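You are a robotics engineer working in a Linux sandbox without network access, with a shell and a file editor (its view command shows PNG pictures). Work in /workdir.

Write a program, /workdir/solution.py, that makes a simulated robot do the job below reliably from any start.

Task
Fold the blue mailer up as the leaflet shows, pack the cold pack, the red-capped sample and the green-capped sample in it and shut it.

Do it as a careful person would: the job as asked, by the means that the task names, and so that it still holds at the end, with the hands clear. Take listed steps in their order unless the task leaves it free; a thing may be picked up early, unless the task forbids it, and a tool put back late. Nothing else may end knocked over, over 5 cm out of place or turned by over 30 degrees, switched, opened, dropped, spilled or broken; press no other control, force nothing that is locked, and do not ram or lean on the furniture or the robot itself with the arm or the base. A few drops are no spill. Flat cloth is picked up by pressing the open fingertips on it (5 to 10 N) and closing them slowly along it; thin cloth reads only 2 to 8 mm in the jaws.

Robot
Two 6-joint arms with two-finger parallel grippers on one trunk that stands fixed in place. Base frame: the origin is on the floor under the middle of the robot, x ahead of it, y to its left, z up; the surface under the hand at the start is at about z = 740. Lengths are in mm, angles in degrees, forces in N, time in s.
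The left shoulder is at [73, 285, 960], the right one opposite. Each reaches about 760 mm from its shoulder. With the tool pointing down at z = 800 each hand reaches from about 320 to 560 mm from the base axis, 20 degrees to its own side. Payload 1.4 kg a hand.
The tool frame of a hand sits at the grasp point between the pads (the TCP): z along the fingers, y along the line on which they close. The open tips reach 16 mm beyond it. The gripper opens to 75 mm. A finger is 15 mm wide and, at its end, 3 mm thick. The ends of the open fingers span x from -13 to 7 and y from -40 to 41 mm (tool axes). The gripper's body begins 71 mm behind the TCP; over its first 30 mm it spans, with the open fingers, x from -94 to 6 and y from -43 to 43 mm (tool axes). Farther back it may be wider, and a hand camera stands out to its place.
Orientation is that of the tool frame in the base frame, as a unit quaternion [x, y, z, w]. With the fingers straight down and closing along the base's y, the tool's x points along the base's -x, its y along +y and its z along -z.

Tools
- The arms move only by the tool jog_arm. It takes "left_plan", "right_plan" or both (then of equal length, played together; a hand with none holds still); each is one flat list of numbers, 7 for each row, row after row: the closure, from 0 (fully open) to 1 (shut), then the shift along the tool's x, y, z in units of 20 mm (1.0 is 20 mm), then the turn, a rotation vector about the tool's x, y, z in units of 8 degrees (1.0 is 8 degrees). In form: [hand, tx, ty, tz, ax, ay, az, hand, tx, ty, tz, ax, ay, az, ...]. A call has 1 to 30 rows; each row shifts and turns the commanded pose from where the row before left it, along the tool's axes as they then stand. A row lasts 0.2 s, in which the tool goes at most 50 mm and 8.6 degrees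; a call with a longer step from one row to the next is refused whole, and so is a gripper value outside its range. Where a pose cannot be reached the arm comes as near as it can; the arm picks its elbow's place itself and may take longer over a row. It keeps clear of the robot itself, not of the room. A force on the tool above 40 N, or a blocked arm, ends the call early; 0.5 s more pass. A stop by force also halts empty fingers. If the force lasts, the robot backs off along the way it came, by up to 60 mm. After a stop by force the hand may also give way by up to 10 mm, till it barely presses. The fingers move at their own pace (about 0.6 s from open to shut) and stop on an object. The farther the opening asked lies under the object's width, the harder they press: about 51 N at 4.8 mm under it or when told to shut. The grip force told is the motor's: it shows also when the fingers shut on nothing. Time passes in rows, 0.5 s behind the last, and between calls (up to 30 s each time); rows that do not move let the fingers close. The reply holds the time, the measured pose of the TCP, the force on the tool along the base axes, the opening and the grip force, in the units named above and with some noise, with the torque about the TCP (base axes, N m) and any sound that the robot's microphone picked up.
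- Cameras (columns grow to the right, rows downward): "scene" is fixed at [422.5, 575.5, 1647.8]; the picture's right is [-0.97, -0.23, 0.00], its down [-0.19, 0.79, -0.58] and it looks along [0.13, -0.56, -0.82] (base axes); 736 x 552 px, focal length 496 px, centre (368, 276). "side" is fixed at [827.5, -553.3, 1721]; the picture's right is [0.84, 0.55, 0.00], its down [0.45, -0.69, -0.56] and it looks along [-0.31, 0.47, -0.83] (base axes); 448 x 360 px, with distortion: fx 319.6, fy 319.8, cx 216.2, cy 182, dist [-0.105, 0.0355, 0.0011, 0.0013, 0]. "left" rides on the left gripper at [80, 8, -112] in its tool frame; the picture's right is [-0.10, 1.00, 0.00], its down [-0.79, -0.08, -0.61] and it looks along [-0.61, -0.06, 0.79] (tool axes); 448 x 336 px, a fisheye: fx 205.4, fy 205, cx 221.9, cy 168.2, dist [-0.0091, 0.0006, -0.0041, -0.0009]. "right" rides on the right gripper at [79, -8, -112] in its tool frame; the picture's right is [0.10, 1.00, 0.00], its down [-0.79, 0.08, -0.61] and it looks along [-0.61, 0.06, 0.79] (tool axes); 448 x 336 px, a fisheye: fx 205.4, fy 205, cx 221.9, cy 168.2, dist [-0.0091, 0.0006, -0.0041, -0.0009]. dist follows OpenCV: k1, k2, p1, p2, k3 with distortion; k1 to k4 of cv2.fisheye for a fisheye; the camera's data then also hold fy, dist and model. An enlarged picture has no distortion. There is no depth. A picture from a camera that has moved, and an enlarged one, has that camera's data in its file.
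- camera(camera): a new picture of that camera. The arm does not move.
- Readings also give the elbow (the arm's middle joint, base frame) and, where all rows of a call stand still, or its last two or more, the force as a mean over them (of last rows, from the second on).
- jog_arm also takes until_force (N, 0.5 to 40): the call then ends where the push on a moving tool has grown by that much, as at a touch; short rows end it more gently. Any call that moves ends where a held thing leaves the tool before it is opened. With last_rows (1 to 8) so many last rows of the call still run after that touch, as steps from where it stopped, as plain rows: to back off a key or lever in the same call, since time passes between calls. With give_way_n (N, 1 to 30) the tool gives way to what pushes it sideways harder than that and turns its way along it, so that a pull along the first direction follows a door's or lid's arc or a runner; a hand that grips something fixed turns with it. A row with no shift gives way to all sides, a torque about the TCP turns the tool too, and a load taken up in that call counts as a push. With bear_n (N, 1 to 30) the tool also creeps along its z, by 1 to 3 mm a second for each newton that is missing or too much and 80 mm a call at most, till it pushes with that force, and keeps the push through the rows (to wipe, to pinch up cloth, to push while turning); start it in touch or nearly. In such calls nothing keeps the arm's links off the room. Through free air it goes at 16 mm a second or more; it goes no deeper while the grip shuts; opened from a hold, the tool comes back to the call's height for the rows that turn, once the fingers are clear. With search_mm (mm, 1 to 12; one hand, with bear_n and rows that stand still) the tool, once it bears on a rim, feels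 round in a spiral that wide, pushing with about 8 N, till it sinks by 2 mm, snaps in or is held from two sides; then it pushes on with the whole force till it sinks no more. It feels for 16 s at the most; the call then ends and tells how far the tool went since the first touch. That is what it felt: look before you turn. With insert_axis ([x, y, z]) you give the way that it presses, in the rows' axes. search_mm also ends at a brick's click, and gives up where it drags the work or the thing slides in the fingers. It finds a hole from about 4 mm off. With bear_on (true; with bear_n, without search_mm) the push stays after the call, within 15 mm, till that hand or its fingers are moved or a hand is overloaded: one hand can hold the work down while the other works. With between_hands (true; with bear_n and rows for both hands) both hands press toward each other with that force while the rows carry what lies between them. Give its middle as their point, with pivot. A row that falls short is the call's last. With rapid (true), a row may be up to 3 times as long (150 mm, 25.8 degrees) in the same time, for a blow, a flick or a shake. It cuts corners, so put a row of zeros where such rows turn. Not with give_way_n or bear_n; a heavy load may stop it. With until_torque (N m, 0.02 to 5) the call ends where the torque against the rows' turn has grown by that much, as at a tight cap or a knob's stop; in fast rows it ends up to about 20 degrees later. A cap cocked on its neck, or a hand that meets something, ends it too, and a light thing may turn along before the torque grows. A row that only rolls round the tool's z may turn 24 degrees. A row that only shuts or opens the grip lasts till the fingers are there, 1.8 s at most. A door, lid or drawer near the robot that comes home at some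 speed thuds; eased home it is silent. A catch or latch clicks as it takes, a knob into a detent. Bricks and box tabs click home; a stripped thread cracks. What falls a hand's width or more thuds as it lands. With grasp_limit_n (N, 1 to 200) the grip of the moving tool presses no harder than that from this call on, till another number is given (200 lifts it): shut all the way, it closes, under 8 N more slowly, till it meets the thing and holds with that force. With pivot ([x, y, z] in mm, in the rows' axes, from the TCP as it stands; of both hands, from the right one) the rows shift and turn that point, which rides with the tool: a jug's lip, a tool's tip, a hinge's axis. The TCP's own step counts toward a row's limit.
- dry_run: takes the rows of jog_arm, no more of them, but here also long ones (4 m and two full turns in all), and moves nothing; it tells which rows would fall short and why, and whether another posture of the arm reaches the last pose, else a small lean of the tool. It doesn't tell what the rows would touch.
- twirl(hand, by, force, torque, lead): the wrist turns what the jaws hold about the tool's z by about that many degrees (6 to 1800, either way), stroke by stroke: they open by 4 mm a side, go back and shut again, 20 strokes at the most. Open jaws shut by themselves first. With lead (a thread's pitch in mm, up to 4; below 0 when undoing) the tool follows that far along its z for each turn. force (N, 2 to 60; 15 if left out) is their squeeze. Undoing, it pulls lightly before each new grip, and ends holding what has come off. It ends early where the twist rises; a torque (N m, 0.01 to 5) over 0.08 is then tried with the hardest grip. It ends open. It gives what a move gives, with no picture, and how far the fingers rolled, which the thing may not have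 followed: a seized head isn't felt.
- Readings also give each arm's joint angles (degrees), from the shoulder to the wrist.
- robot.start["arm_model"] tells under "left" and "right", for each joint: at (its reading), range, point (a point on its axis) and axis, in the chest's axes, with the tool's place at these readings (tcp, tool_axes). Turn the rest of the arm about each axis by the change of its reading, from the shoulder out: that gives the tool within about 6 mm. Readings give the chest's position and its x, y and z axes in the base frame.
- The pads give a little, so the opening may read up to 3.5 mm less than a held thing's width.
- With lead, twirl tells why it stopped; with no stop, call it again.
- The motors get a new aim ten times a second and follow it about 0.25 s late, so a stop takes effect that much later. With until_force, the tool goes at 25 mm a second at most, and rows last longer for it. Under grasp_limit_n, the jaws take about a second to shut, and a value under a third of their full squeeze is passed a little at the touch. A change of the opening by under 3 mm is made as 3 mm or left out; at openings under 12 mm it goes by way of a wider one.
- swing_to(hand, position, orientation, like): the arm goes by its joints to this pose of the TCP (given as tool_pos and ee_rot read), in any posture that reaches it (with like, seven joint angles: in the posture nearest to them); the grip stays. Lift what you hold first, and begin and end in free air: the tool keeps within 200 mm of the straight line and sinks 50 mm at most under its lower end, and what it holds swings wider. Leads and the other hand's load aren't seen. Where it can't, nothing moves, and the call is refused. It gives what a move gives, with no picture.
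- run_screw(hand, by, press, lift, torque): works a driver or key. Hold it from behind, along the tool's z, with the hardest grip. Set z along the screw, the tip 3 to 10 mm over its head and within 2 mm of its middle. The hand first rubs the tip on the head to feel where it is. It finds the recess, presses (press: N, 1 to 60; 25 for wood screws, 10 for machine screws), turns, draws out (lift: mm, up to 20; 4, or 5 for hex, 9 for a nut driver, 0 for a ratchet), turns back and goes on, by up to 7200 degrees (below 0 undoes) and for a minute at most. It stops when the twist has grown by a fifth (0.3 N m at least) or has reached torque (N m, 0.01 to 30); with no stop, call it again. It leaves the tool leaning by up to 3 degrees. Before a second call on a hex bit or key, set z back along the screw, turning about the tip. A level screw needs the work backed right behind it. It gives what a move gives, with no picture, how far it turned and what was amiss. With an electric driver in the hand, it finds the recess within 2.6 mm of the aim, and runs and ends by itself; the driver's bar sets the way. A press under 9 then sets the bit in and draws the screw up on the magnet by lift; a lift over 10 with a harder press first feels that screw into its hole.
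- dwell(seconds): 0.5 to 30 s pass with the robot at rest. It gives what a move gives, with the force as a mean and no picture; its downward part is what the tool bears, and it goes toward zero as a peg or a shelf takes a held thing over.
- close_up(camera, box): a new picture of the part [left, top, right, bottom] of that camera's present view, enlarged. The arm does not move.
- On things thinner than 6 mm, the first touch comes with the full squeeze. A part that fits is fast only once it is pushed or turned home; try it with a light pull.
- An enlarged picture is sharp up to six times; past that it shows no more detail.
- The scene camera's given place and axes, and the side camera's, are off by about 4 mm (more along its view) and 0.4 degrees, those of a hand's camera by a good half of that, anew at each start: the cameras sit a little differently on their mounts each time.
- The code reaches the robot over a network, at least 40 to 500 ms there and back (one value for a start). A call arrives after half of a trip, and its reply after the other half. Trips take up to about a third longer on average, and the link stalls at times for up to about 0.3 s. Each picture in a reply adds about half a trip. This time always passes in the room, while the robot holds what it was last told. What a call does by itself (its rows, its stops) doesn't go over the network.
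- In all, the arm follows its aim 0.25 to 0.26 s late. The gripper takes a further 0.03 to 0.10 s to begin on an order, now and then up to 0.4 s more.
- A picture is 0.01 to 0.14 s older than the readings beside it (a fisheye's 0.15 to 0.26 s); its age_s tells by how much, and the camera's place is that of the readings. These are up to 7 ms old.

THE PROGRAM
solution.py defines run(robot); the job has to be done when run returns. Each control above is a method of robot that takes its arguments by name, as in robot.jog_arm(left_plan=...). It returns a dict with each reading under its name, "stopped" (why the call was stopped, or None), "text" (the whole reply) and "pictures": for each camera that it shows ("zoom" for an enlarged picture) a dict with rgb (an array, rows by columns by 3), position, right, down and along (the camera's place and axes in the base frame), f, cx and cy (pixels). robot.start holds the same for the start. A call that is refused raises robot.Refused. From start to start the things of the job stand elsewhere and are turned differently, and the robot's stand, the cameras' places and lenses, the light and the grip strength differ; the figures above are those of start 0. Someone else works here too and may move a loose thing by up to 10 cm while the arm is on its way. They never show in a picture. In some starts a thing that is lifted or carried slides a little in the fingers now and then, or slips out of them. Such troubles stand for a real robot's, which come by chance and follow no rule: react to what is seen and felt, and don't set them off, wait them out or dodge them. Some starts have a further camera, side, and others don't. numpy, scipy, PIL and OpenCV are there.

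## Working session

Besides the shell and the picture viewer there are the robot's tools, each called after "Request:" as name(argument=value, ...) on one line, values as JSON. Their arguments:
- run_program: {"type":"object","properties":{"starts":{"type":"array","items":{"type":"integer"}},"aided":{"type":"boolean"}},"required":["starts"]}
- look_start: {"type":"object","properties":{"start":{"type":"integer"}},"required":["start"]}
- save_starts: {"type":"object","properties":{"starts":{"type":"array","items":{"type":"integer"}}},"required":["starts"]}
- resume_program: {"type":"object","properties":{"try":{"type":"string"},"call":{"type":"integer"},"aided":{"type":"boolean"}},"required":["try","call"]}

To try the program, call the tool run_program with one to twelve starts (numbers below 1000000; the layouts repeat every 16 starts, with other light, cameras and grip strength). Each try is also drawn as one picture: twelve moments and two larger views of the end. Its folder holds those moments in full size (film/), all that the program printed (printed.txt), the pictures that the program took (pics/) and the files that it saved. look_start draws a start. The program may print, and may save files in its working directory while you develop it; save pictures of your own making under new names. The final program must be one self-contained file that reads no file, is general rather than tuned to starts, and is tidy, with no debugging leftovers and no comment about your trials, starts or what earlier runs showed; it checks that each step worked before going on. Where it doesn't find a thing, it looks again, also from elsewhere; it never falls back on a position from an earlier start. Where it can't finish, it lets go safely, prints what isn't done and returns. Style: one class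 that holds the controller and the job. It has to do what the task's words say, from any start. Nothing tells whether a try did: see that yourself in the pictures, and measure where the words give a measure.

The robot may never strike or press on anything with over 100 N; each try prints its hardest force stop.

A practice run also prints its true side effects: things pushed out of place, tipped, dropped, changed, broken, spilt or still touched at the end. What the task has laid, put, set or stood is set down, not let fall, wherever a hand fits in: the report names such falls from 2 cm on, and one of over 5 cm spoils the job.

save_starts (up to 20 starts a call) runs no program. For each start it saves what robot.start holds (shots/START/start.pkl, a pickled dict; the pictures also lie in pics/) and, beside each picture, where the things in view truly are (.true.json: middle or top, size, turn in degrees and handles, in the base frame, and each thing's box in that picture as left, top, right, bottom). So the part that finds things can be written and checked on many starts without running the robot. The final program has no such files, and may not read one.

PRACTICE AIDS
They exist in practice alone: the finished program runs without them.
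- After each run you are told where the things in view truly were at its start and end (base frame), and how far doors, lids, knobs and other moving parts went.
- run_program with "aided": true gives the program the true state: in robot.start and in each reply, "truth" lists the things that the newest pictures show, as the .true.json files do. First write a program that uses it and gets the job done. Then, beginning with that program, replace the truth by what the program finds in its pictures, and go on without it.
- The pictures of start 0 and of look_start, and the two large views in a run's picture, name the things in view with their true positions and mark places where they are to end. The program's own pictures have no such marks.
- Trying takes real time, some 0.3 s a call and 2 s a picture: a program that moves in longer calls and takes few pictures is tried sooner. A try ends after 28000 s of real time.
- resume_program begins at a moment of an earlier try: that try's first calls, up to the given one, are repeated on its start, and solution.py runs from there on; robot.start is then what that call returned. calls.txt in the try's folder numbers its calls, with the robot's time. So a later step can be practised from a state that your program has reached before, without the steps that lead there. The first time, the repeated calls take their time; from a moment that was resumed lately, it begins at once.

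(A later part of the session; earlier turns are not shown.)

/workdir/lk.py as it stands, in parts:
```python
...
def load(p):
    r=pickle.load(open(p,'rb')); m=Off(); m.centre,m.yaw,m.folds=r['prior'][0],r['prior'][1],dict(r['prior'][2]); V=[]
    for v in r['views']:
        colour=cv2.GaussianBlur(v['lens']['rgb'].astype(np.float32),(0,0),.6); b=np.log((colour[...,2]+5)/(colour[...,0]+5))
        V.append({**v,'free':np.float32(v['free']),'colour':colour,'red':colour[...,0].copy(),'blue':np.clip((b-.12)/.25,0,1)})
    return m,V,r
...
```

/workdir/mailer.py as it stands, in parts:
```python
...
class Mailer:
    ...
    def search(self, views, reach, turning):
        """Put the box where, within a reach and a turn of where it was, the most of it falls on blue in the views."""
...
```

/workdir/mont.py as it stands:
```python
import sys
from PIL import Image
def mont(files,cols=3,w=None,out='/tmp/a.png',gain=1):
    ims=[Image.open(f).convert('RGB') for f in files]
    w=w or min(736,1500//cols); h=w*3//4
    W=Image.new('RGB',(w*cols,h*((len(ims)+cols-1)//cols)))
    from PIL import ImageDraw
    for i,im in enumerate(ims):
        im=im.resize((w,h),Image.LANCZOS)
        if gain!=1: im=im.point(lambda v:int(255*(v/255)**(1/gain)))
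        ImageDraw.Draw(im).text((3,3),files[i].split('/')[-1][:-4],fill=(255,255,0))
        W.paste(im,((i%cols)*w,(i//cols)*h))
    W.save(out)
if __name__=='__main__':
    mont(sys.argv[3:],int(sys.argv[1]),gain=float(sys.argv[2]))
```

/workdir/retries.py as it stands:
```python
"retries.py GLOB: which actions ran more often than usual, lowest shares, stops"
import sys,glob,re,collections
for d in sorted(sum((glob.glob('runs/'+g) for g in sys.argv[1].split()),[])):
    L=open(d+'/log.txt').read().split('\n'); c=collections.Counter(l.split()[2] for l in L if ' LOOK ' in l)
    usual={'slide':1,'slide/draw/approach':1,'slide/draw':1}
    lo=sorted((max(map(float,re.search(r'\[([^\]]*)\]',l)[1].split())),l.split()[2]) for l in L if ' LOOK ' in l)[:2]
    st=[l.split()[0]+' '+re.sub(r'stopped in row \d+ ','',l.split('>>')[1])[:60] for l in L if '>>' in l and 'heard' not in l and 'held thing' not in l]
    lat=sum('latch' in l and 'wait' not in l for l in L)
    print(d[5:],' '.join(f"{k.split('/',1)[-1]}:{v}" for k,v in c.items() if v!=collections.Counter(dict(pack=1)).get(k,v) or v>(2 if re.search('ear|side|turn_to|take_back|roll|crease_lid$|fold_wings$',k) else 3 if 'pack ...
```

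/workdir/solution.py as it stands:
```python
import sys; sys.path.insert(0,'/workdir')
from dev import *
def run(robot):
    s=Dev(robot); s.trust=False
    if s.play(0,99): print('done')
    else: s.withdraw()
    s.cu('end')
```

Request:
run_program(starts=[209,203,218,216,212,215], aided=true)

```text
start 209: the program ran to its end; ended at 1101 s after 469 calls; force stops 0; side effects: none; picture: runs/101_start209/film.png
truly, at the start (base frame, mm): blue mailer middle [337.0, 86.0, 741.0], turned -97.0 degrees; cold pack middle [350.0, 490.0, 748.0], turned 12.0 degrees; blue mailer inside top [341.0, 85.0, 743.0], turned -97.0 degrees; red-capped sample middle [312.0, -253.0, 748.0], turned -87.0 degrees; green-capped sample middle [413.0, -283.0, 748.0], turned 36.0 degrees; blue mailer left front ear middle [255.0, 219.0, 741.0], turned to -0.0 degrees (shut 90.0, open 0.0); blue mailer right front ear middle [226.0, -24.0, 741.0], turned to -0.0 degrees (shut 90.0, open 0.0); blue mailer right wall top middle [316.0, -88.0, 741.0], turned to 0.0 degrees (shut 90.0, open 0.0); blue mailer left outer wall middle [353.0, 220.0, 741.0], turned to 0.0 degrees (shut 90.0, open 0.0); blue mailer right inner wall middle [311.0, -127.0, 741.0], turned to 0.0 degrees (shut 90.0, open 0.0); blue mailer right outer wall middle [321.0, -48.0, 741.0], turned to 0.0 degrees (shut 90.0, open 0.0); blue mailer front wall middle [240.0, 98.0, 741.0], turned to 0.0 degrees (shut 90.0, open 0.0); blue mailer left wall top middle [357.0, 260.0, 741.0], turned to 0.0 degrees (shut 90.0, open 0.0); blue mailer left inner wall middle [362.0, 299.0, 741.0], turned to 0.0 degrees (shut 90.0, open 0.0); blue mailer left back ear middle [447.0, 196.0, 741.0],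 turned to 0.0 degrees (shut 90.0, open 0.0); blue mailer back wall middle [434.0, 74.0, 741.0], turned to -0.0 degrees (shut 90.0, open 0.0)
truly, at the end (base frame, mm): blue mailer middle [443.0, -44.0, 741.0], turned -95.0 degrees; blue mailer inside top [447.0, -44.0, 743.0], turned -95.0 degrees; red-capped sample middle [441.0, -103.0, 751.0], turned 179.0 degrees; green-capped sample middle [444.0, -47.0, 751.0], turned -3.0 degrees; blue mailer left wall top middle [452.0, 51.0, 814.0], turned to 94.8 degrees (shut 90.0, open 0.0); blue mailer right wall top middle [435.0, -139.0, 815.0], turned to 86.6 degrees (shut 90.0, open 0.0); blue mailer left outer wall middle [452.0, 54.0, 778.0], turned to 89.6 degrees (shut 90.0, open 0.0); blue mailer right outer wall middle [435.0, -142.0, 778.0], turned to 89.6 degrees (shut 90.0, open 0.0); blue mailer left front ear middle [418.0, 54.0, 777.0], turned to 89.6 degrees (shut 90.0, open 0.0); blue mailer left inner wall middle [451.0, 47.0, 778.0], turned to 84.6 degrees (shut 90.0, open 0.0); blue mailer left lid wing middle [453.0, 43.0, 785.0], turned to 89.2 degrees (shut 90.0, open 0.0); blue mailer right back ear middle [468.0, -141.0, 776.0], turned to 89.6 degrees (shut 90.0, open 0.0); blue mailer right inner wall middle [435.0, -135.0, 779.0], turned to 93.2 degrees (shut 90.0, open 0.0); blue mailer right lid wing middle [437.0, -131.0, 785.0], turned to 88.9 degrees (shut 90.0, open 0.0); blue mailer right front ear middle [401.0, -136.0, 777.0], turned to 89.6 degrees (shut 90.0, open 0.0); blue mailer left back ear middle [485.0, 48.0, 776.0], turned to 89.6 degrees (shut 90.0, open 0.0)
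truly, parts that move: blue mailer left front ear turns from 90 (shut) to 0 (open) degrees: -0 at the start, -18.8 to 160.2 on the way, 89.6 at the end; blue mailer right front ear turns from 90 (shut) to 0 (open) degrees: -0 at the start, -14.7 to 160.8 on the way, 89.6 at the end; blue mailer right wall top turns from 90 (shut) to 0 (open) degrees: 0 at the start, -0.8 to 90 on the way, 86.6 at the end; blue mailer left outer wall turns from 90 (shut) to 0 (open) degrees: 0 at the start, 0 to 90.3 on the way, 89.6 at the end; blue mailer right inner wall turns from 90 (shut) to 0 (open) degrees: 0 at the start, -1.7 to 135.5 on the way, 93.2 at the end; blue mailer right outer wall turns from 90 (shut) to 0 (open) degrees: 0 at the start, 0 to 90.4 on the way, 89.6 at the end; blue mailer front wall turns from 90 (shut) to 0 (open) degrees: 0 at the start, 0 to 142.1 on the way, 89.3 at the end; blue mailer left wall top turns from 90 (shut) to 0 (open) degrees: 0 at the start, -1.5 to 99.4 on the way, 94.8 at the end
done

start 203: the program ran to its end; ended at 1036 s after 472 calls; force stops 0; side effects: none; picture: runs/101_start203/film.png
truly, at the start (base frame, mm): blue mailer middle [389.0, -4.0, 741.0], turned -93.0 degrees; cold pack middle [373.0, 462.0, 748.0], turned 162.0 degrees; blue mailer inside top [393.0, -4.0, 743.0], turned -93.0 degrees; red-capped sample middle [359.0, -371.0, 748.0], turned 47.0 degrees; green-capped sample middle [476.0, -298.0, 748.0], turned 70.0 degrees; blue mailer front wall middle [292.0, 2.0, 741.0], turned to 0.0 degrees (shut 90.0, open 0.0); blue mailer left front ear middle [300.0, 125.0, 741.0], turned to -0.0 degrees (shut 90.0, open 0.0); blue mailer right front ear middle [285.0, -120.0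, 741.0], turned to -0.0 degrees (shut 90.0, open 0.0); blue mailer left outer wall middle [398.0, 131.0, 741.0], turned to 0.0 degrees (shut 90.0, open 0.0); blue mailer left wall top middle [400.0, 171.0, 741.0], turned to 0.0 degrees (shut 90.0, open 0.0); blue mailer right outer wall middle [381.0, -139.0, 741.0], turned to 0.0 degrees (shut 90.0, open 0.0); blue mailer right wall top middle [379.0, -178.0, 741.0], turned to 0.0 degrees (shut 90.0, open 0.0); blue mailer left inner wall middle [402.0, 210.0, 741.0], turned to 0.0 degrees (shut 90.0, open 0.0); blue mailer right inner wall middle [376.0, -217.0, 741.0], turned to 0.0 degrees (shut 90.0, open 0.0); blue mailer back wall middle [487.0, -10.0, 741.0], turned to -0.0 degrees (shut 90.0, open 0.0); blue mailer left back ear middle [493.0, 113.0, 741.0], turned to 0.0 degrees (shut 90.0, open 0.0)
truly, at the end (base frame, mm): blue mailer middle [445.0, -22.0, 741.0], turned -89.0 degrees; cold pack middle [447.0, 35.0, 751.0], turned 178.0 degrees; blue mailer inside top [449.0, -22.0, 743.0], turned -89.0 degrees; red-capped sample middle [450.0, -81.0, 751.0], turned 6.0 degrees; blue mailer right wall top middle [446.0, -117.0, 815.0], turned to 86.6 degrees (shut 90.0, open 0.0); blue mailer left wall top middle [444.0, 73.0, 814.0], turned to 94.8 degrees (shut 90.0, open 0.0); blue mailer left outer wall middle [444.0, 76.0, 778.0], turned to 89.7 degrees (shut 90.0, open 0.0); blue mailer right outer wall middle [446.0, -121.0, 778.0], turned to 89.7 degrees (shut 90.0, open 0.0); blue mailer right front ear middle [412.0, -118.0, 777.0], turned to 89.6 degrees (shut 90.0, open 0.0); blue mailer left front ear middle [410.0, 73.0, 777.0], turned to 89.6 degrees (shut 90.0, open 0.0); blue mailer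 right inner wall middle [446.0, -114.0, 779.0], turned to 93.2 degrees (shut 90.0, open 0.0); blue mailer left inner wall middle [444.0, 70.0, 778.0], turned to 85.3 degrees (shut 90.0, open 0.0); blue mailer left lid wing middle [446.0, 66.0, 785.0], turned to 88.4 degrees (shut 90.0, open 0.0); blue mailer right lid wing middle [448.0, -110.0, 785.0], turned to 88.8 degrees (shut 90.0, open 0.0); blue mailer left back ear middle [478.0, 73.0, 776.0], turned to 89.6 degrees (shut 90.0, open 0.0); blue mailer right back ear middle [480.0, -117.0, 776.0], turned to 89.6 degrees (shut 90.0, open 0.0)
truly, parts that move: blue mailer front wall turns from 90 (shut) to 0 (open) degrees: 0 at the start, 0 to 143.9 on the way, 89.3 at the end; blue mailer left front ear turns from 90 (shut) to 0 (open) degrees: -0 at the start, -23.1 to 158.8 on the way, 89.6 at the end; blue mailer right front ear turns from 90 (shut) to 0 (open) degrees: -0 at the start, -20.2 to 160 on the way, 89.6 at the end; blue mailer left outer wall turns from 90 (shut) to 0 (open) degrees: 0 at the start, 0 to 90.3 on the way, 89.7 at the end; blue mailer left wall top turns from 90 (shut) to 0 (open) degrees: 0 at the start, -0.3 to 98.7 on the way, 94.8 at the end; blue mailer right outer wall turns from 90 (shut) to 0 (open) degrees: 0 at the start, 0 to 90.4 on the way, 89.7 at the end; blue mailer right wall top turns from 90 (shut) to 0 (open) degrees: 0 at the start, -1.3 to 90.3 on the way, 86.6 at the end; blue mailer left inner wall turns from 90 (shut) to 0 (open) degrees: 0 at the start, -2.9 to 99.4 on the way, 85.3 at the end
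done

start 218: the program ran to its end; ended at 1121 s after 484 calls; force stops 0; side effects: none; picture: runs/101_start218/film.png
truly, at the start (base frame, mm): blue mailer middle [349.0, 61.0, 741.0], turned -90.0 degrees; cold pack middle [339.0, 470.0, 748.0], turned 175.0 degrees; blue mailer inside top [353.0, 61.0, 743.0], turned -90.0 degrees; red-capped sample middle [285.0, -261.0, 748.0], turned -137.0 degrees; green-capped sample middle [402.0, -340.0, 748.0], turned -95.0 degrees; blue mailer right wall top middle [349.0, -114.0, 741.0], turned to 0.0 degrees (shut 90.0, open 0.0); blue mailer right inner wall middle [349.0, -153.0, 741.0], turned to 0.0 degrees (shut 90.0, open 0.0); blue mailer left front ear middle [252.0, 184.0, 741.0], turned to -0.0 degrees (shut 90.0, open 0.0); blue mailer right outer wall middle [349.0, -74.0, 741.0], turned to 0.0 degrees (shut 90.0, open 0.0); blue mailer left outer wall middle [349.0, 196.0, 741.0], turned to 0.0 degrees (shut 90.0, open 0.0); blue mailer right front ear middle [252.0, -62.0, 741.0], turned to -0.0 degrees (shut 90.0, open 0.0); blue mailer left wall top middle [349.0, 236.0, 741.0], turned to 0.0 degrees (shut 90.0, open 0.0); blue mailer front wall middle [251.0, 61.0, 741.0], turned to 0.0 degrees (shut 90.0, open 0.0); blue mailer left inner wall middle [349.0, 275.0, 741.0], turned to 0.0 degrees (shut 90.0, open 0.0); blue mailer right back ear middle [446.0, -61.0, 741.0], turned to 0.0 degrees (shut 90.0, open 0.0); blue mailer left back ear middle [446.0, 184.0, 741.0], turned to 0.0 degrees (shut 90.0, open 0.0)
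truly, at the end (base frame, mm): blue mailer middle [460.0, -12.0, 741.0], turned -90.0 degrees; cold pack middle [460.0, 42.0, 751.0], turned 180.0 degrees; blue mailer inside top [464.0, -12.0, 743.0], turned -90.0 degrees; red-capped sample middle [457.0, -71.0, 751.0], turned -177.0 degrees; green-capped sample middle [457.0, -17.0, 751.0], turned -179.0 degrees; blue mailer right wall top middle [460.0, -107.0, 815.0], turned to 88.8 degrees (shut 90.0, open 0.0); blue mailer left wall top middle [461.0, 83.0, 814.0], turned to 94.4 degrees (shut 90.0, open 0.0); blue mailer right outer wall middle [460.0, -111.0, 778.0], turned to 89.6 degrees (shut 90.0, open 0.0); blue mailer left outer wall middle [461.0, 86.0, 778.0], turned to 89.7 degrees (shut 90.0, open 0.0); blue mailer left front ear middle [426.0, 83.0, 777.0], turned to 89.6 degrees (shut 90.0, open 0.0); blue mailer right inner wall middle [460.0, -103.0, 779.0], turned to 90.7 degrees (shut 90.0, open 0.0); blue mailer right front ear middle [425.0, -107.0, 777.0], turned to 89.5 degrees (shut 90.0, open 0.0); blue mailer right lid wing middle [461.0, -99.0, 785.0], turned to 89.2 degrees (shut 90.0, open 0.0); blue mailer right back ear middle [493.0, -107.0, 776.0], turned to 89.6 degrees (shut 90.0, open 0.0); blue mailer left inner wall middle [461.0, 79.0, 778.0], turned to 85.1 degrees (shut 90.0, open 0.0); blue mailer left lid wing middle [462.0, 75.0, 785.0], turned to 89.2 degrees (shut 90.0, open 0.0)
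truly, parts that move: blue mailer right wall top turns from 90 (shut) to 0 (open) degrees: 0 at the start, 0 to 98.3 on the way, 88.8 at the end; blue mailer right inner wall turns from 90 (shut) to 0 (open) degrees: 0 at the start, -2.5 to 107.5 on the way, 90.7 at the end; blue mailer left front ear turns from 90 (shut) to 0 (open) degrees: -0 at the start, -24.8 to 158.6 on the way, 89.6 at the end; blue mailer right outer wall turns from 90 (shut) to 0 (open) degrees: 0 at the start, 0 to 90.3 on the way, 89.6 at the end; blue mailer left outer wall turns from 90 (shut) to 0 (open) degrees: 0 at the start, 0 to 90.3 on the way, 89.7 at the end; blue mailer right front ear turns from 90 (shut) to 0 (open) degrees: -0 at the start, -22.1 to 158.1 on the way, 89.5 at the end; blue mailer left wall top turns from 90 (shut) to 0 (open) degrees: 0 at the start, -1.1 to 99.4 on the way, 94.4 at the end; blue mailer front wall turns from 90 (shut) to 0 (open) degrees: 0 at the start, 0 to 144.6 on the way, 89.4 at the end
done

start 216: the program ran to its end; ended at 980 s after 472 calls; force stops 0; side effects: none; picture: runs/101_start216/film.png
truly, at the start (base frame, mm): blue mailer middle [389.0, 46.0, 741.0], turned -93.0 degrees; cold pack middle [428.0, 469.0, 748.0], turned -106.0 degrees; blue mailer inside top [393.0, 46.0, 743.0], turned -93.0 degrees; red-capped sample middle [329.0, -353.0, 748.0], turned -138.0 degrees; green-capped sample middle [455.0, -287.0, 748.0], turned 129.0 degrees; blue mailer right front ear middle [286.0, -71.0, 741.0], turned to -0.0 degrees (shut 90.0, open 0.0); blue mailer front wall middle [291.0, 52.0, 741.0], turned to 0.0 degrees (shut 90.0, open 0.0); blue mailer left front ear middle [299.0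, 174.0, 741.0], turned to -0.0 degrees (shut 90.0, open 0.0); blue mailer right outer wall middle [381.0, -88.0, 741.0], turned to 0.0 degrees (shut 90.0, open 0.0); blue mailer right wall top middle [379.0, -128.0, 741.0], turned to 0.0 degrees (shut 90.0, open 0.0); blue mailer right inner wall middle [377.0, -167.0, 741.0], turned to 0.0 degrees (shut 90.0, open 0.0); blue mailer left outer wall middle [396.0, 181.0, 741.0], turned to 0.0 degrees (shut 90.0, open 0.0); blue mailer left wall top middle [398.0, 221.0, 741.0], turned to 0.0 degrees (shut 90.0, open 0.0); blue mailer left inner wall middle [401.0, 260.0, 741.0], turned to 0.0 degrees (shut 90.0, open 0.0); blue mailer right back ear middle [479.0, -81.0, 741.0], turned to 0.0 degrees (shut 90.0, open 0.0); blue mailer back wall middle [487.0, 41.0, 741.0], turned to -0.0 degrees (shut 90.0, open 0.0)
truly, at the end (base frame, mm): blue mailer middle [473.0, -15.0, 741.0], turned -87.0 degrees; cold pack middle [470.0, 40.0, 751.0], turned -178.0 degrees; blue mailer inside top [477.0, -15.0, 743.0], turned -87.0 degrees; red-capped sample middle [473.0, -72.0, 751.0], turned -175.0 degrees; blue mailer right wall top middle [478.0, -110.0, 815.0], turned to 84.0 degrees (shut 90.0, open 0.0); blue mailer left wall top middle [468.0, 80.0, 814.0], turned to 93.4 degrees (shut 90.0, open 0.0); blue mailer right outer wall middle [478.0, -113.0, 778.0], turned to 89.7 degrees (shut 90.0, open 0.0); blue mailer left outer wall middle [468.0, 84.0, 778.0], turned to 89.6 degrees (shut 90.0, open 0.0); blue mailer right front ear middle [444.0, -111.0, 777.0], turned to 89.6 degrees (shut 90.0, open 0.0); blue mailer right inner wall middle [478.0, -106.0, 779.0], turned to 95.7 degrees (shut 90.0, open 0.0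); blue mailer right lid wing middle [479.0, -102.0, 785.0], turned to 88.9 degrees (shut 90.0, open 0.0); blue mailer right back ear middle [511.0, -108.0, 776.0], turned to 89.6 degrees (shut 90.0, open 0.0); blue mailer left back ear middle [502.0, 82.0, 776.0], turned to 89.6 degrees (shut 90.0, open 0.0); blue mailer left inner wall middle [469.0, 77.0, 778.0], turned to 86.1 degrees (shut 90.0, open 0.0); blue mailer left front ear middle [434.0, 79.0, 777.0], turned to 89.6 degrees (shut 90.0, open 0.0); blue mailer left lid wing middle [470.0, 73.0, 785.0], turned to 89.1 degrees (shut 90.0, open 0.0)
truly, parts that move: blue mailer right front ear turns from 90 (shut) to 0 (open) degrees: -0 at the start, -24.4 to 159.3 on the way, 89.6 at the end; blue mailer front wall turns from 90 (shut) to 0 (open) degrees: 0 at the start, 0 to 145.4 on the way, 89.4 at the end; blue mailer left front ear turns from 90 (shut) to 0 (open) degrees: -0 at the start, -26.9 to 153.4 on the way, 89.6 at the end; blue mailer right outer wall turns from 90 (shut) to 0 (open) degrees: 0 at the start, 0 to 90.4 on the way, 89.7 at the end; blue mailer right wall top turns from 90 (shut) to 0 (open) degrees: 0 at the start, -1.1 to 87.3 on the way, 84 at the end; blue mailer right inner wall turns from 90 (shut) to 0 (open) degrees: 0 at the start, -2.4 to 137.5 on the way, 95.7 at the end; blue mailer left outer wall turns from 90 (shut) to 0 (open) degrees: 0 at the start, 0 to 90.3 on the way, 89.6 at the end; blue mailer left wall top turns from 90 (shut) to 0 (open) degrees: 0 at the start, -0.8 to 98.9 on the way, 93.4 at the end
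done

start 212: the program ran to its end; ended at 1035 s after 475 calls; force stops 2, the hardest at 40 N; side effects: none; picture: runs/101_start212/film.png
truly, at the start (base frame, mm): blue mailer middle [438.0, 98.0, 741.0], turned -90.0 degrees; cold pack middle [470.0, 573.0, 748.0], turned 3.0 degrees; blue mailer inside top [442.0, 98.0, 743.0], turned -90.0 degrees; red-capped sample middle [392.0, -252.0, 748.0], turned -91.0 degrees; green-capped sample middle [559.0, -270.0, 748.0], turned -56.0 degrees; blue mailer left front ear middle [341.0, 221.0, 741.0], turned to -0.0 degrees (shut 90.0, open 0.0); blue mailer right front ear middle [341.0, -24.0, 741.0], turned to -0.0 degrees (shut 90.0, open 0.0); blue mailer front wall middle [340.0, 99.0, 741.0], turned to 0.0 degrees (shut 90.0, open 0.0); blue mailer left outer wall middle [438.0, 233.0, 741.0], turned to 0.0 degrees (shut 90.0, open 0.0); blue mailer right wall top middle [438.0, -76.0, 741.0], turned to 0.0 degrees (shut 90.0, open 0.0); blue mailer right inner wall middle [438.0, -116.0, 741.0], turned to 0.0 degrees (shut 90.0, open 0.0); blue mailer right outer wall middle [438.0, -37.0, 741.0], turned to 0.0 degrees (shut 90.0, open 0.0); blue mailer left wall top middle [438.0, 273.0, 741.0], turned to 0.0 degrees (shut 90.0, open 0.0); blue mailer left inner wall middle [438.0, 313.0, 741.0], turned to 0.0 degrees (shut 90.0, open 0.0); blue mailer left back ear middle [535.0, 221.0, 741.0], turned to 0.0 degrees (shut 90.0, open 0.0); blue mailer back wall middle [536.0, 98.0, 741.0], turned to -0.0 degrees (shut 90.0, open 0.0)
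truly, at the end (base frame, mm): blue mailer middle [460.0, -15.0, 741.0], turned -89.0 degrees; cold pack middle [458.0, 42.0, 751.0], turned 0.0 degrees; blue mailer inside top [464.0, -14.0, 743.0], turned -89.0 degrees; red-capped sample middle [461.0, -75.0, 751.0], turned -176.0 degrees; blue mailer right wall top middle [461.0, -110.0, 815.0], turned to 89.8 degrees (shut 90.0, open 0.0); blue mailer left wall top middle [458.0, 81.0, 814.0], turned to 94.8 degrees (shut 90.0, open 0.0); blue mailer right outer wall middle [461.0, -113.0, 778.0], turned to 89.6 degrees (shut 90.0, open 0.0); blue mailer left outer wall middle [458.0, 84.0, 778.0], turned to 89.7 degrees (shut 90.0, open 0.0); blue mailer left front ear middle [424.0, 80.0, 777.0], turned to 89.6 degrees (shut 90.0, open 0.0); blue mailer right front ear middle [427.0, -110.0, 777.0], turned to 89.5 degrees (shut 90.0, open 0.0); blue mailer right inner wall middle [461.0, -106.0, 779.0], turned to 89.7 degrees (shut 90.0, open 0.0); blue mailer right lid wing middle [463.0, -102.0, 785.0], turned to 89.2 degrees (shut 90.0, open 0.0); blue mailer left inner wall middle [458.0, 77.0, 778.0], turned to 84.8 degrees (shut 90.0, open 0.0); blue mailer left lid wing middle [460.0, 73.0, 785.0], turned to 89.1 degrees (shut 90.0, open 0.0); blue mailer right back ear middle [495.0, -109.0, 776.0], turned to 89.6 degrees (shut 90.0, open 0.0); blue mailer left back ear middle [491.0, 81.0, 776.0], turned to 89.6 degrees (shut 90.0, open 0.0)
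truly, parts that move: blue mailer left front ear turns from 90 (shut) to 0 (open) degrees: -0 at the start, -26.7 to 154.5 on the way, 89.6 at the end; blue mailer right front ear turns from 90 (shut) to 0 (open) degrees: -0 at the start, -24.3 to 160.1 on the way, 89.5 at the end; blue mailer front wall turns from 90 (shut) to 0 (open) degrees: 0 at the start, 0 to 145.4 on the way, 89.4 at the end; blue mailer left outer wall turns from 90 (shut) to 0 (open) degrees: 0 at the start, 0 to 90.4 on the way, 89.7 at the end; blue mailer right wall top turns from 90 (shut) to 0 (open) degrees: 0 at the start, 0 to 99.3 on the way, 89.8 at the end; blue mailer right inner wall turns from 90 (shut) to 0 (open) degrees: 0 at the start, -2.3 to 111.2 on the way, 89.7 at the end; blue mailer right outer wall turns from 90 (shut) to 0 (open) degrees: 0 at the start, 0 to 90.3 on the way, 89.6 at the end; blue mailer left wall top turns from 90 (shut) to 0 (open) degrees: 0 at the start, -0.5 to 99.4 on the way, 94.8 at the end
done

start 215: the program ran to its end; ended at 1031 s after 505 calls; force stops 0; side effects: none; picture: runs/101_start215/film.png
truly, at the start (base frame, mm): blue mailer middle [435.0, 43.0, 741.0], turned -95.0 degrees; cold pack middle [458.0, 461.0, 748.0], turned 115.0 degrees; blue mailer inside top [439.0, 43.0, 743.0], turned -95.0 degrees; red-capped sample middle [387.0, -273.0, 748.0], turned 33.0 degrees; green-capped sample middle [514.0, -320.0, 748.0], turned -168.0 degrees; blue mailer left front ear middle [348.0, 173.0, 741.0], turned to -0.0 degrees (shut 90.0, open 0.0); blue mailer front wall middle [337.0, 51.0, 741.0], turned to 0.0 degrees (shut 90.0, open 0.0); blue mailer left outer wall middle [445.0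, 178.0, 741.0], turned to 0.0 degrees (shut 90.0, open 0.0); blue mailer left wall top middle [449.0, 217.0, 741.0], turned to 0.0 degrees (shut 90.0, open 0.0); blue mailer left inner wall middle [452.0, 256.0, 741.0], turned to 0.0 degrees (shut 90.0, open 0.0); blue mailer right front ear middle [328.0, -71.0, 741.0], turned to -0.0 degrees (shut 90.0, open 0.0); blue mailer left back ear middle [541.0, 157.0, 741.0], turned to 0.0 degrees (shut 90.0, open 0.0); blue mailer back wall middle [532.0, 35.0, 741.0], turned to -0.0 degrees (shut 90.0, open 0.0); blue mailer right outer wall middle [424.0, -92.0, 741.0], turned to 0.0 degrees (shut 90.0, open 0.0); blue mailer right wall top middle [420.0, -131.0, 741.0], turned to 0.0 degrees (shut 90.0, open 0.0); blue mailer right back ear middle [521.0, -87.0, 741.0], turned to 0.0 degrees (shut 90.0, open 0.0)
truly, at the end (base frame, mm): blue mailer middle [455.0, -11.0, 741.0], turned -89.0 degrees; cold pack middle [450.0, 44.0, 751.0], turned 179.0 degrees; blue mailer inside top [459.0, -11.0, 743.0], turned -89.0 degrees; red-capped sample middle [456.0, -73.0, 751.0], turned 3.0 degrees; green-capped sample middle [453.0, -16.0, 751.0], turned -178.0 degrees; blue mailer right wall top middle [457.0, -106.0, 815.0], turned to 87.3 degrees (shut 90.0, open 0.0); blue mailer left wall top middle [453.0, 84.0, 814.0], turned to 94.8 degrees (shut 90.0, open 0.0); blue mailer right outer wall middle [457.0, -110.0, 778.0], turned to 89.7 degrees (shut 90.0, open 0.0); blue mailer left outer wall middle [453.0, 87.0, 778.0], turned to 89.6 degrees (shut 90.0, open 0.0); blue mailer right front ear middle [423.0, -107.0, 777.0], turned to 89.6 degrees (shut 90.0, open 0.0); blue mailer right inner wall middle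 [457.0, -103.0, 779.0], turned to 92.8 degrees (shut 90.0, open 0.0); blue mailer right lid wing middle [458.0, -99.0, 785.0], turned to 88.4 degrees (shut 90.0, open 0.0); blue mailer right back ear middle [490.0, -105.0, 776.0], turned to 89.6 degrees (shut 90.0, open 0.0); blue mailer left front ear middle [419.0, 83.0, 777.0], turned to 89.6 degrees (shut 90.0, open 0.0); blue mailer left inner wall middle [453.0, 80.0, 778.0], turned to 84.6 degrees (shut 90.0, open 0.0); blue mailer left lid wing middle [455.0, 76.0, 785.0], turned to 89.2 degrees (shut 90.0, open 0.0)
truly, parts that move: blue mailer left front ear turns from 90 (shut) to 0 (open) degrees: -0 at the start, -28 to 156.6 on the way, 89.6 at the end; blue mailer front wall turns from 90 (shut) to 0 (open) degrees: 0 at the start, 0 to 146.3 on the way, 89.4 at the end; blue mailer left outer wall turns from 90 (shut) to 0 (open) degrees: 0 at the start, 0 to 90.3 on the way, 89.6 at the end; blue mailer left wall top turns from 90 (shut) to 0 (open) degrees: 0 at the start, -1.4 to 99.3 on the way, 94.8 at the end; blue mailer left inner wall turns from 90 (shut) to 0 (open) degrees: 0 at the start, -3 to 109.6 on the way, 84.6 at the end; blue mailer right front ear turns from 90 (shut) to 0 (open) degrees: -0 at the start, -26.8 to 160.1 on the way, 89.6 at the end; blue mailer left back ear turns from 90 (shut) to 0 (open) degrees: 0 at the start, 0 to 157 on the way, 89.6 at the end; blue mailer back wall turns from 90 (shut) to 0 (open) degrees: -0 at the start, -0.1 to 91.1 on the way, 90.7 at the end
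done
```

```bash
cd /workdir; cp mailer.py solution.py; python3 retries.py '101_*' | cut -c1-420; for d in runs/101_*; do echo $d $(grep MATCH $d/log.txt | awk '{printf "%s%s ", substr($4,1,1),$5}'); done; python3 mont.py 3 1.2 $(for d in runs/101_*; do ls $d/v*_end.png; done)
```

```text
101_start203 hold/approach:3 hold/approach:2 hold/approach:2 take/approach:3 | latch 28 | [(0.64, 'crease_lid'), (0.69, 'shut_lid/shut')] []
101_start209 hold/approach:3 hold/approach:2 hold/approach:2 take/approach:3 | latch 26 | [(0.68, 'crease_lid'), (0.72, 'fold_wings/take/approach')] []
101_start212 hold/approach:3 hold/approach:2 hold/approach:2 take/approach:3 | latch 29 | [(0.68, 'crease_lid'), (0.69, 'raise_sides/raise_side/lift')] ['544  (right hand): the force on the tool passed its limit at 40 ', '632  (right hand): the force on the tool passed its limit at 40 ']
101_start215 hold/approach:3 hold/approach:2 hold/approach:2 take/approach:3 stow:4 stow/put:4 | latch 38 | [(0.66, 'shut_lid/shut'), (0.69, 'crease_lid')] []
101_start216 hold/approach:3 hold/approach:2 hold/approach:2 take/approach:3 | latch 27 | [(0.66, 'fold_wings'), (0.71, 'crease_lid')] []
101_start218 hold/approach:3 hold/approach:2 hold/approach:2 take/approach:3 stow:4 | latch 27 | [(0.66, 'raise_sides/raise_side/lift'), (0.71, 'fold_wings')] []
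runs/101_start203 c1.01 r1.07 g0.93 c0.99 c0.97 c0.68 r1.06 r0.96 r1.09 g1.12 g1.00 g1.07
runs/101_start209 c0.56 r1.08 g1.08 c0.82 c1.04 c0.83 r1.10 r0.97 r1.13 g1.06 g0.99 g1.12
runs/101_start212 c0.98 r1.08 g1.07 c1.09 c1.01 c0.84 r1.07 r0.97 r1.14 g1.14 g1.10 g1.15
runs/101_start215 c0.96 r1.09 g1.08 c1.00 c1.02 c0.79 r1.09 r0.96 r0.27 r0.34 r1.07 r0.98 r1.15 g1.11 g0.98 g1.10
runs/101_start216 c1.01 r1.08 g1.05 c1.07 c1.02 c0.69 r1.08 r0.96 r1.10 g1.11 g1.13 g1.12
runs/101_start218 c1.06 r0.34 r1.08 g1.02 c1.04 c1.03 c0.88 r1.12 r1.00 r1.08 r0.98 r1.16 g1.06 g1.06 g1.17
```

View /tmp/a.png

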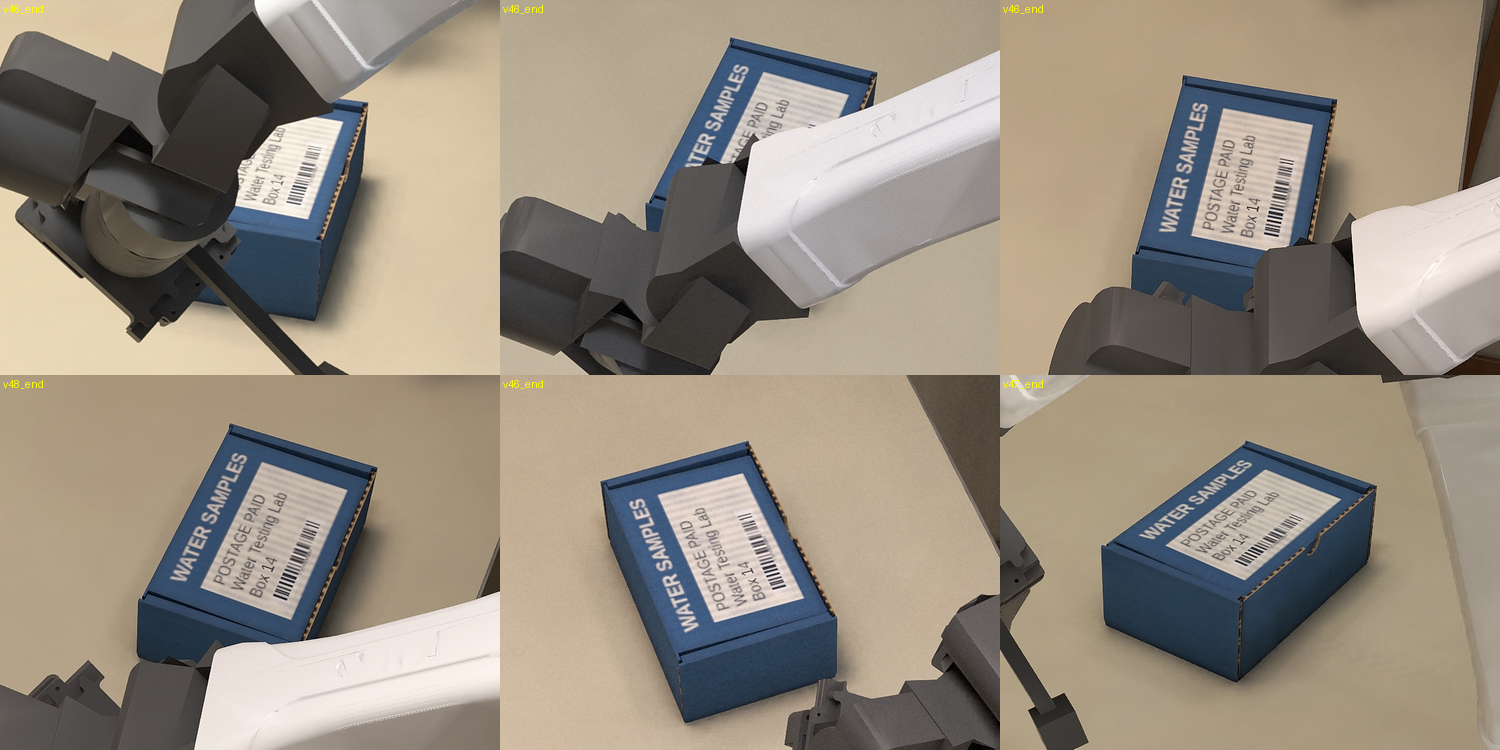

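```bash
cd /workdir; awk '$2=="===="{k=$3} k==7' runs/101_start215/log.txt | sed -n '18,62p' | cut -c1-170; echo; grep -h "held thing\|red\[" runs/101_start218/log.txt | cut -c1-170 | head -14
```

```text
741 stow/put l[-10 52 14] e[-6 -1 -1] g57 box[415 82 741 -4 0] col[416 134 751 175 0]
742 wait 0.5 [56.6 29.6]
743 stow/put l[-10 49 33] e[-6 0 -2] g57
744 stow/put l[-7 35 107] e[-3 -0 -3] g57
751 in_box/travel l[-19 100 117] e[-4 -0 -3] g0
751 MATCH stow/in_box col 0.79 [419 124] 175 d[1 -1] 1
755 park/travel l[-21 283 147] e[0 -1 -3] g0
755 LOOK pack/stow [0.92] d[-1.2 -0.6] -0.3 
759 find/travel r[24 -355 138] e[0 -1 -2] g75
759 MATCH pick/find red 1.09 [381 -283] 33 d[-1 -1] 1
762 pick/travel r[-8 -363 54] e[-2 -3 -3] g75
762 MATCH stow/pick red 0.96 [383 -283] 31 d[1 -1] -1
765 pick/travel r[-6 -364 35] e[-2 -3 -2] g67
766 stow/pick r[-9 -364 4] e[-4 -4 -3] g67
768 stow/pick r[-9 -364 3] e[-4 -4 -4] g46
770 wait 0.6 [0.0 45.6]
772 >> stopped in row 3 (right hand): the held thing left the tool; the commanded pose is now the measured one
773 stow/pick l[-26 284 149] e[-1 1 -1] g0 r[-5 -361 43] e[-0 -0 0] g0 red[385 -278 748 36 0]
773 stow/pick r[-5 -361 43] e[-0 -0 0] g0
776 stow/put r[-2 -163 46] e[2 2 0] g0
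776 LOOK pack/stow/put [0.90] d[-0.6 -1.3] -0.1 lt 86/91
782 in_box/travel r[-13 -99 122] e[2 1 2] g0
782 MATCH stow/in_box red 0.27 [396 131] 179 d[16 418] 144
785 in_box/travel r[-24 -49 129] e[1 1 -1] g0
785 MATCH stow/in_box red 0.34 [400 133] 176 d[20 420] 141
785 LOOK pack/stow [0.91] d[4.5 -0.6] 0.4 lt 86/91
790 find/travel r[17 -353 140] e[1 2 0] g75
790 MATCH pick/find red 1.07 [381 -287] 36 d[1 -0] 1
792 pick/travel r[-16 -364 56] e[-0 1 -1] g75
792 MATCH stow/pick red 0.98 [381 -287] 35 d[1 -0] 0
794 pick/travel r[-15 -365 37] e[1 1 0] g66
796 stow/pick r[-17 -365 7] e[-1 -0 -0] g66
798 stow/pick r[-17 -366 6] e[-1 -0 -1] g46
799 wait 0.6 [0.0 45.6]
800 stow/pick r[-17 -366 44] e[-1 -0 1] g46 red[385 -278 787 36 0]
803 stow/put r[-7 -164 44] e[-3 1 -2] g46 red[409 -83 787 -4 1]
803 LOOK pack/stow/put [0.90] d[-0.5 -1.2] -0.1 lt 85/91
805 stow/put r[-7 -163 100] e[-3 2 -2] g46 red[402 -82 842 -5 1]
807 stow/put r[-7 -37 99] e[-3 0 -3] g46 red[411 43 841 -5 1]
808 stow/put r[-6 -37 35] e[-2 1 -1] g46 red[412 44 777 -5 0]
810 stow/put r[-6 -53 14] e[-2 2 -1] g46 red[412 27 756 -5 12]
811 stow/put r[-6 -54 13] e[-2 2 -2] g50 red[411 26 751 -5 0]
812 wait 0.5 [0.0 50.5]
813 stow/put r[-5 -52 29] e[-1 -0 -5] g50
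815 stow/put r[-4 -37 107] e[-0 -0 -3] g50

5 park/travel l[-11 284 147] e[-1 -1 -3] g75 box[349 61 741 0 0] col[339 470 748 175 0] red[285 -261 748 -137 0] gre[402 -340 748 -95 0]
662 >> stopped in row 2 (right hand): the held thing left the tool; the commanded pose is now the measured one
665 >> stopped in row 1 (right hand): the held thing left the tool; the commanded pose is now the measured one
721 >> stopped in row 2 (left hand): the held thing left the tool; the commanded pose is now the measured one
835 stow/pick r[-103 -343 5] e[0 2 -2] g46 red[286 -256 749 -89 1]
861 stow/pick r[-101 -337 43] e[-1 2 -0] g46 red[287 -257 786 -88 0]
866 stow/put r[-6 -165 44] e[-2 -0 -2] g46 red[394 -95 787 177 1]
869 stow/put r[-5 -165 99] e[-1 -0 -3] g46 red[395 -94 840 177 5]
871 stow/put r[-5 -37 101] e[-1 0 -1] g46 red[400 34 842 177 5]
873 stow/put r[-5 -36 35] e[-1 1 -1] g46 red[401 35 776 177 5]
875 stow/put r[-3 -54 18] e[1 2 4] g46 red[401 17 759 177 13]
876 stow/put r[-3 -53 18] e[1 2 3] g51 red[401 16 751 177 0]
929 stow/put r[-6 -4 25] e[-2 -2 -5] g51 red[400 13 751 -179 0]
964 fold_wings l[63 137 148] e[-1 1 -2] g2 r[63 -136 149] e[-1 0 -1] g2 box[455 -14 742 1 0] col[456 40 751 -179 0] red[454 -72 752 -177 0] gre[454 -18 752 -178 0]
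```

```bash
cd /workdir; cat dry.py; python3 - <<'E'
import pickle,json,glob,numpy as np
np.set_printoptions(precision=0,suppress=True,linewidth=200)
for n in range(16):
    T={}
    for f in glob.glob(f'shots/{n}/pics/*.true.json'):
        j=json.load(open(f)); j=j if isinstance(j,list) else j.get('things',j.get('truth'))
        for x in j: T[x['name']]=x
    s=pickle.load(open(f'shots/{n}/start.pkl','rb'))
    m=T['blue mailer']; c=np.array(m['centre'][:2]); o=f"{n:2} {c} {m['yaw']+90:4.0f}"
    for k in ('cold pack','red-capped sample','green-capped sample'):
        o+=f" | {np.array(T[k]['centre'][:2])-c} {T[k]['yaw']:5.0f}" if k in T else ' | ?'
    print(o,'|',np.array(s['left_tool_pos']),np.array(s['right_tool_pos']))
E
```

```text
"offline reach / clearance check of the whole chain"
import sys,traceback
from u1 import *
import mailer
import os; FLAKY=os.environ.get('FLAKY')
class Dry(Mailer):
    def __init__(s,n,place=None):
        m,s.t=load(n); s.__dict__.update(m.__dict__); b=s.t['blue mailer']; s.centre,s.yaw=vec(*b['centre'][:2],TABLE),b['yaw']+90
        s.things={k:(vec(*s.t[k]['centre'][:2],TABLE),s.t[k]['yaw']) for k in SIZES}; s.stat={}; s.calls=0; s.rowsn=0; s.pics=0; s.place=place; s.hold_w={}
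    def note(s,key,v):
        f=[x.name for x in traceback.extract_stack() if x.filename.endswith('mailer.py') and x.name not in('until','go','braced','move','run','<lambda>')]
        k=(key,'/'.join(f[-3:])); s.stat[k]=min(s.stat.get(k,999),v)
    def pose(s,h): return s.goal[h][:2]
    def angles(s,h): return s.solve(h,[s.goal[h]])[0][0]
    def opening(s,h): return max(s.goal[h].gap,s.hold_w.get(h,2.2))
    def wait(s,t): s.calls+=1
    def sees(s,r):
        s.pics+=2; s.nsee=getattr(s,'nsee',0)+1; return not (FLAKY and s.nsee%3==0)
    def survey(s):
        for h in sorted(HANDS,key=lambda h:-abs(s.goal[h].tip[1])): s.park(h)
    def view(s,h): s.pics+=1
    def match(s,v,name,*a): return (1,s.centre+s.axes@vec(3,{PACK:54,RED:-57,GREEN:0}[name],0),0) if len(a)>2 else (1,*s.things[name])
    def pick(s,name): s.hold_w[CARRIER[name]]=SIZES[name][1]; super().pick(name)
    def put(s,name,*a): super().put(name,*a); s.hold_w={}
    def slide(s):
        if s.place is None: super().slide()
        else:
            d=vec(*s.place[:2],TABLE)-s.centre; s.centre=s.centre+d; s.yaw=s.place[2]; s.near,s.far=HANDS[::1 if s.centre[1]>0 else -1]
            for h in HANDS: s.goal[h]=s.goal[h]._replace(tip=s.goal[h].tip+(0,d[1],0)); s.wanted[h]=s.angles(h); s.command[h]=forward(h,s.wanted[h])[:2]
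        s.at_work=(s.centre[:2].round(),s.yaw)
    def move(s,speed,paths,grip=None,stops=3):
        steps=s.spaced(speed,paths); s.sounds='click click'
        for h,a in steps.items(): s.note('room',s.room(h,*a))
        plans={h:s.rows(h,a) for h,a in steps.items()}; n=len(next(iter(plans.values()))); s.calls+=-(-n//30); s.rowsn+=n
        for i in sorted({*range(0,n,3),n-1}):
            B=[s.balls(h,[steps[h][i] if h in steps else s.goal[h]]) for h in HANDS]
            s.note('hands',(norm(B[0][0][0][:,None]-B[1][0][0][None],axis=2)-B[0][1][:,None]-B[1][1]).min())
            for h,b in zip(HANDS,B):
                if (steps[h][i] if h in steps else s.goal[h]).wrench[2]<-10 and s.folds['outer',1]<80 and s.folds['outer',-1]<80:
                    T,sh=folded(s.folds); card=s.centre+(apply(T[FACE_PANEL],FACE_POINT)+sh[FACE_PANEL])@s.axes.T; card=card[card[:,2]>TABLE+14]
                    if len(card): s.note('holder',(cKDTree(card).query(b[0][0])[0]-1.5-b[1]).min())
            cmd={h:plans[h][i][1][2] if h in plans else s.command[h] for h in HANDS}
            B=[s.balls(h,[Aim(p+R@TIP,R,(steps[h][i] if h in steps else s.goal[h]).gap)]) for h,(p,R) in cmd.items()]
            s.note('cmd',(norm(B[0][0][0][:,None]-B[1][0][0][None],axis=2)-B[0][1][:,None]-B[1][1]).min())
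            for h in plans:
                p,R=cmd[h]; c=p+(CORNERS+TIP)@R.T; s.note('beam',np.maximum(c[:,0]-BEAM_FRONT,c[:,2]-BEAM_TOP).min())
        for h,r in plans.items(): s.wanted[h],s.slip[h],s.command[h],s.goal[h]=r[-1][1]
    def go(s,h,speed,*a,grip=None):
        if speed==125: s.note('route',s.clearance(h,a).min())
        super().go(h,speed,*a,grip=grip)
LIM=dict(room=9,hands=25,cmd=25,beam=8,route=99,holder=5)
def one(n,place=None):
    d=Dry(n,place); t0=time.time(); bad=[]
    for name,step in d.steps():
        try: step()
        except RuntimeError as e: bad.append(f'FAIL {name}: {e} {[x.name for x in traceback.extract_tb(e.__traceback__)][1:-1]}'); break
    print(n,getattr(d,'at_work',''),f'calls {d.calls} rows {d.rowsn} pics {d.pics} {time.time()-t0:.0f}s',*bad,'; '.join(f'{k} {w} {v:.0f}' for (k,w),v in d.stat.items() if v<LIM[k]),flush=True)
if __name__=='__main__':
    for a in sys.argv[1:]:
        a=eval(a); one(*a) if isinstance(a,tuple) else one(a)
 0 [ 435. -135.]   -4 | [ 40. 478.]    33 | [   4. -362.]   157 | [ 115. -286.]    62 | [275.   1. 954.] [ 348. -306.  953.]
 1 [337.  86.]   -7 | [ 13. 404.]    12 | [ -25. -339.]   -87 | [  76. -369.]    36 | [ 290.  172. 1007.] [ 261.  -70. 1008.]
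 2 [335. -49.]    0 | [ 27. 469.]   158 | [ -59. -330.]   153 | [  53. -375.]  -179 | [ 274.   23. 1008.] [ 296. -261. 1007.]
 3 [399. -39.]    0 | [ -9. 369.]    72 | [ -41. -404.]  -125 | [  91. -401.]    93 | [ 272.   44. 1008.] [ 322. -227. 1008.]
 4 [438.  99.]    0 | [ 32. 474.]     3 | [ -46. -350.]   -91 | [ 122. -369.]   -56 | [ 283.  180. 1006.] [ 267.  -49. 1008.]
 5 [388. -52.]   -5 | [ 39. 414.]   -68 | [ -46. -397.]   -66 | [  93. -358.]   -57 | [ 268.   61. 1008.] [ 328. -221. 1008.]
 6 [399.  61.]    0 | [  7. 454.]   102 | [ -65. -349.]   -31 | [ 103. -334.]  -165 | [ 294.  158. 1008.] [ 256.  -94. 1007.]
 7 [435.  43.]   -5 | [ 23. 418.]   115 | [ -48. -316.]    33 | [  79. -363.]  -168 | [ 262.  462. 1005.] [ 260.  -91. 1008.]
 8 [389.  47.]   -3 | [ 38. 422.]  -106 | [ -59. -400.]  -138 | [  66. -334.]   129 | [ 306.  142. 1008.] [ 305. -138. 1008.]
 9 [387.  34.]   -2 | [ -4. 424.]   -11 | [ -28. -382.]    94 | [ 112. -302.]    -7 | [ 256.   92. 1028.] [ 303. -136. 1007.]
10 [349.  61.]    0 | [-10. 409.]   175 | [ -64. -322.]  -137 | [  53. -401.]   -95 | [ 300.  143. 1008.] [ 302. -147. 1007.]
11 [389.  -4.]   -3 | [-16. 466.]   162 | [ -30. -367.]    47 | [  88. -294.]    70 | [ 253.   99. 1008.] [ 286. -171. 1007.]
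12 [349. -89.]    0 | [  7. 434.]    66 | [ -43. -362.]    17 | [ 108. -322.]   -46 | [ 274.   28. 1009.] [ 288. -269. 1007.]
13 [ 387. -120.]   -7 | [ 32. 436.]  -108 | [ -37. -338.]    19 | [ 113. -356.]   -80 | [275.   8. 954.] [ 297. -259. 1010.]
14 [399.  61.]    0 | [ 15. 406.]  -167 | [ -20. -394.]   162 | [ 111. -341.]    34 | [ 303.  139. 1008.] [ 260.  -90. 1008.]
15 [337.  50.]    4 | [ 28. 429.]    94 | [  -1. -355.]   -29 | [ 106. -315.]    97 | [ 301.  150. 1008.] [ 265.  -76. 1008.]
```

```bash
cd /workdir; cat u1.py | head -30; grep -h MATCH runs/09[3-7]*/log.txt runs/089*/log.txt runs/101*/log.txt > /dev/null; python3 - <<'E'
import re,glob
for f in sorted(glob.glob('/workdir/runs/089*/log.txt')+glob.glob('/workdir/runs/09[3-7]*/log.txt')+glob.glob('/workdir/runs/101*/log.txt')):
    last={}; box=None
    for l in open(f):
        b=re.search(r'box\[([^\]]*)\]',l)
        if b: box=list(map(float,b[1].split()))
        for k,v in re.findall(r' (col|red|gre)\[([^\]]*)\]',l):
            v=list(map(float,v.split()))
            if k in last and v[2]<749.5 and last[k][2]<749.5 and max(abs(v[0]-last[k][0]),abs(v[1]-last[k][1]))>15: print(f[14:-8],l.split()[:2],k,last[k][:4],v[:4],box[:2])
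            last[k]=v
E
```

```text
import pickle,json,time,sys
from mailer import *
np.set_printoptions(precision=1,suppress=True,linewidth=200)
class Fake:
    class Refused(Exception): pass
    def __init__(s,start): s.start=start
    def camera(s,camera): return {'pictures':{camera:s.start['pictures'][camera]}}
def load(n):
    st=pickle.load(open(f'shots/{n}/start.pkl','rb')); t={}
    for c in ('scene','left','right'):
        j=json.load(open(f'shots/{n}/pics/000_{c}.true.json')); t.update({x['name']:x for x in (j if isinstance(j,list) else j['things'])})
    return Mailer(Fake(st)),t
def draw(m,v,folds=None):
    o=cv2.resize(v['lens']['rgb'][...,::-1],None,fx=2,fy=2); o=(o*(.6+.4*cv2.resize(v['free'],None,fx=2,fy=2))[...,None]).astype('u1')
    panel,_,px,fa,line=m.showing(v,folds or m.folds); st=m.strengths(v,px,fa,line,1.5)[0].max(1)
    for p,s,l in zip(px,st,line): cv2.circle(o,tuple(int(x) for x in p*2+1),2,((0,255,255) if l else (0,255,0)) if s>.07 else ((255,0,255) if l else (0,0,255)),-1)
    return o
if __name__=='__main__':
    ims=[]
    for n in range(16):
        m,t=load(n); t0=time.time(); V=[m.view(h) for h in HANDS]; m.search(V,220,24); t1=time.time(); b=t['blue mailer']
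        o=f"{n} {m.centre[:2]-b['centre'][:2]} {m.yaw-b['yaw']-90:.1f} {t1-t0:.1f}s"
        for v in V:
            v['slack']=20; m.fit([v],(30,30,22,14,8,4,3,3),{},roam=.01); f,e=m.support([v],m.folds); o+=f" {f.sum():.0f}/{e.sum():.0f}"
            if n in(0,3,9): ims.append(draw(m,v))
        print(o,f"{time.time()-t1:.1f}s")
    cv2.imwrite('/tmp/a.png',cv2.resize(np.vstack([np.hstack(ims[0::2]),np.hstack(ims[1::2])]),None,fx=.6,fy=.6,interpolation=cv2.INTER_AREA))
089_start2 ['704', 'pick/travel'] col [362.0, 420.0, 748.0, 158.0] [334.0, 481.0, 748.0, 160.0] [393.0, -61.0]
097_start20 ['856', 'pick/travel'] gre [559.0, -270.0, 748.0, -56.0] [540.0, -332.0, 748.0, -56.0] [418.0, 71.0]
```

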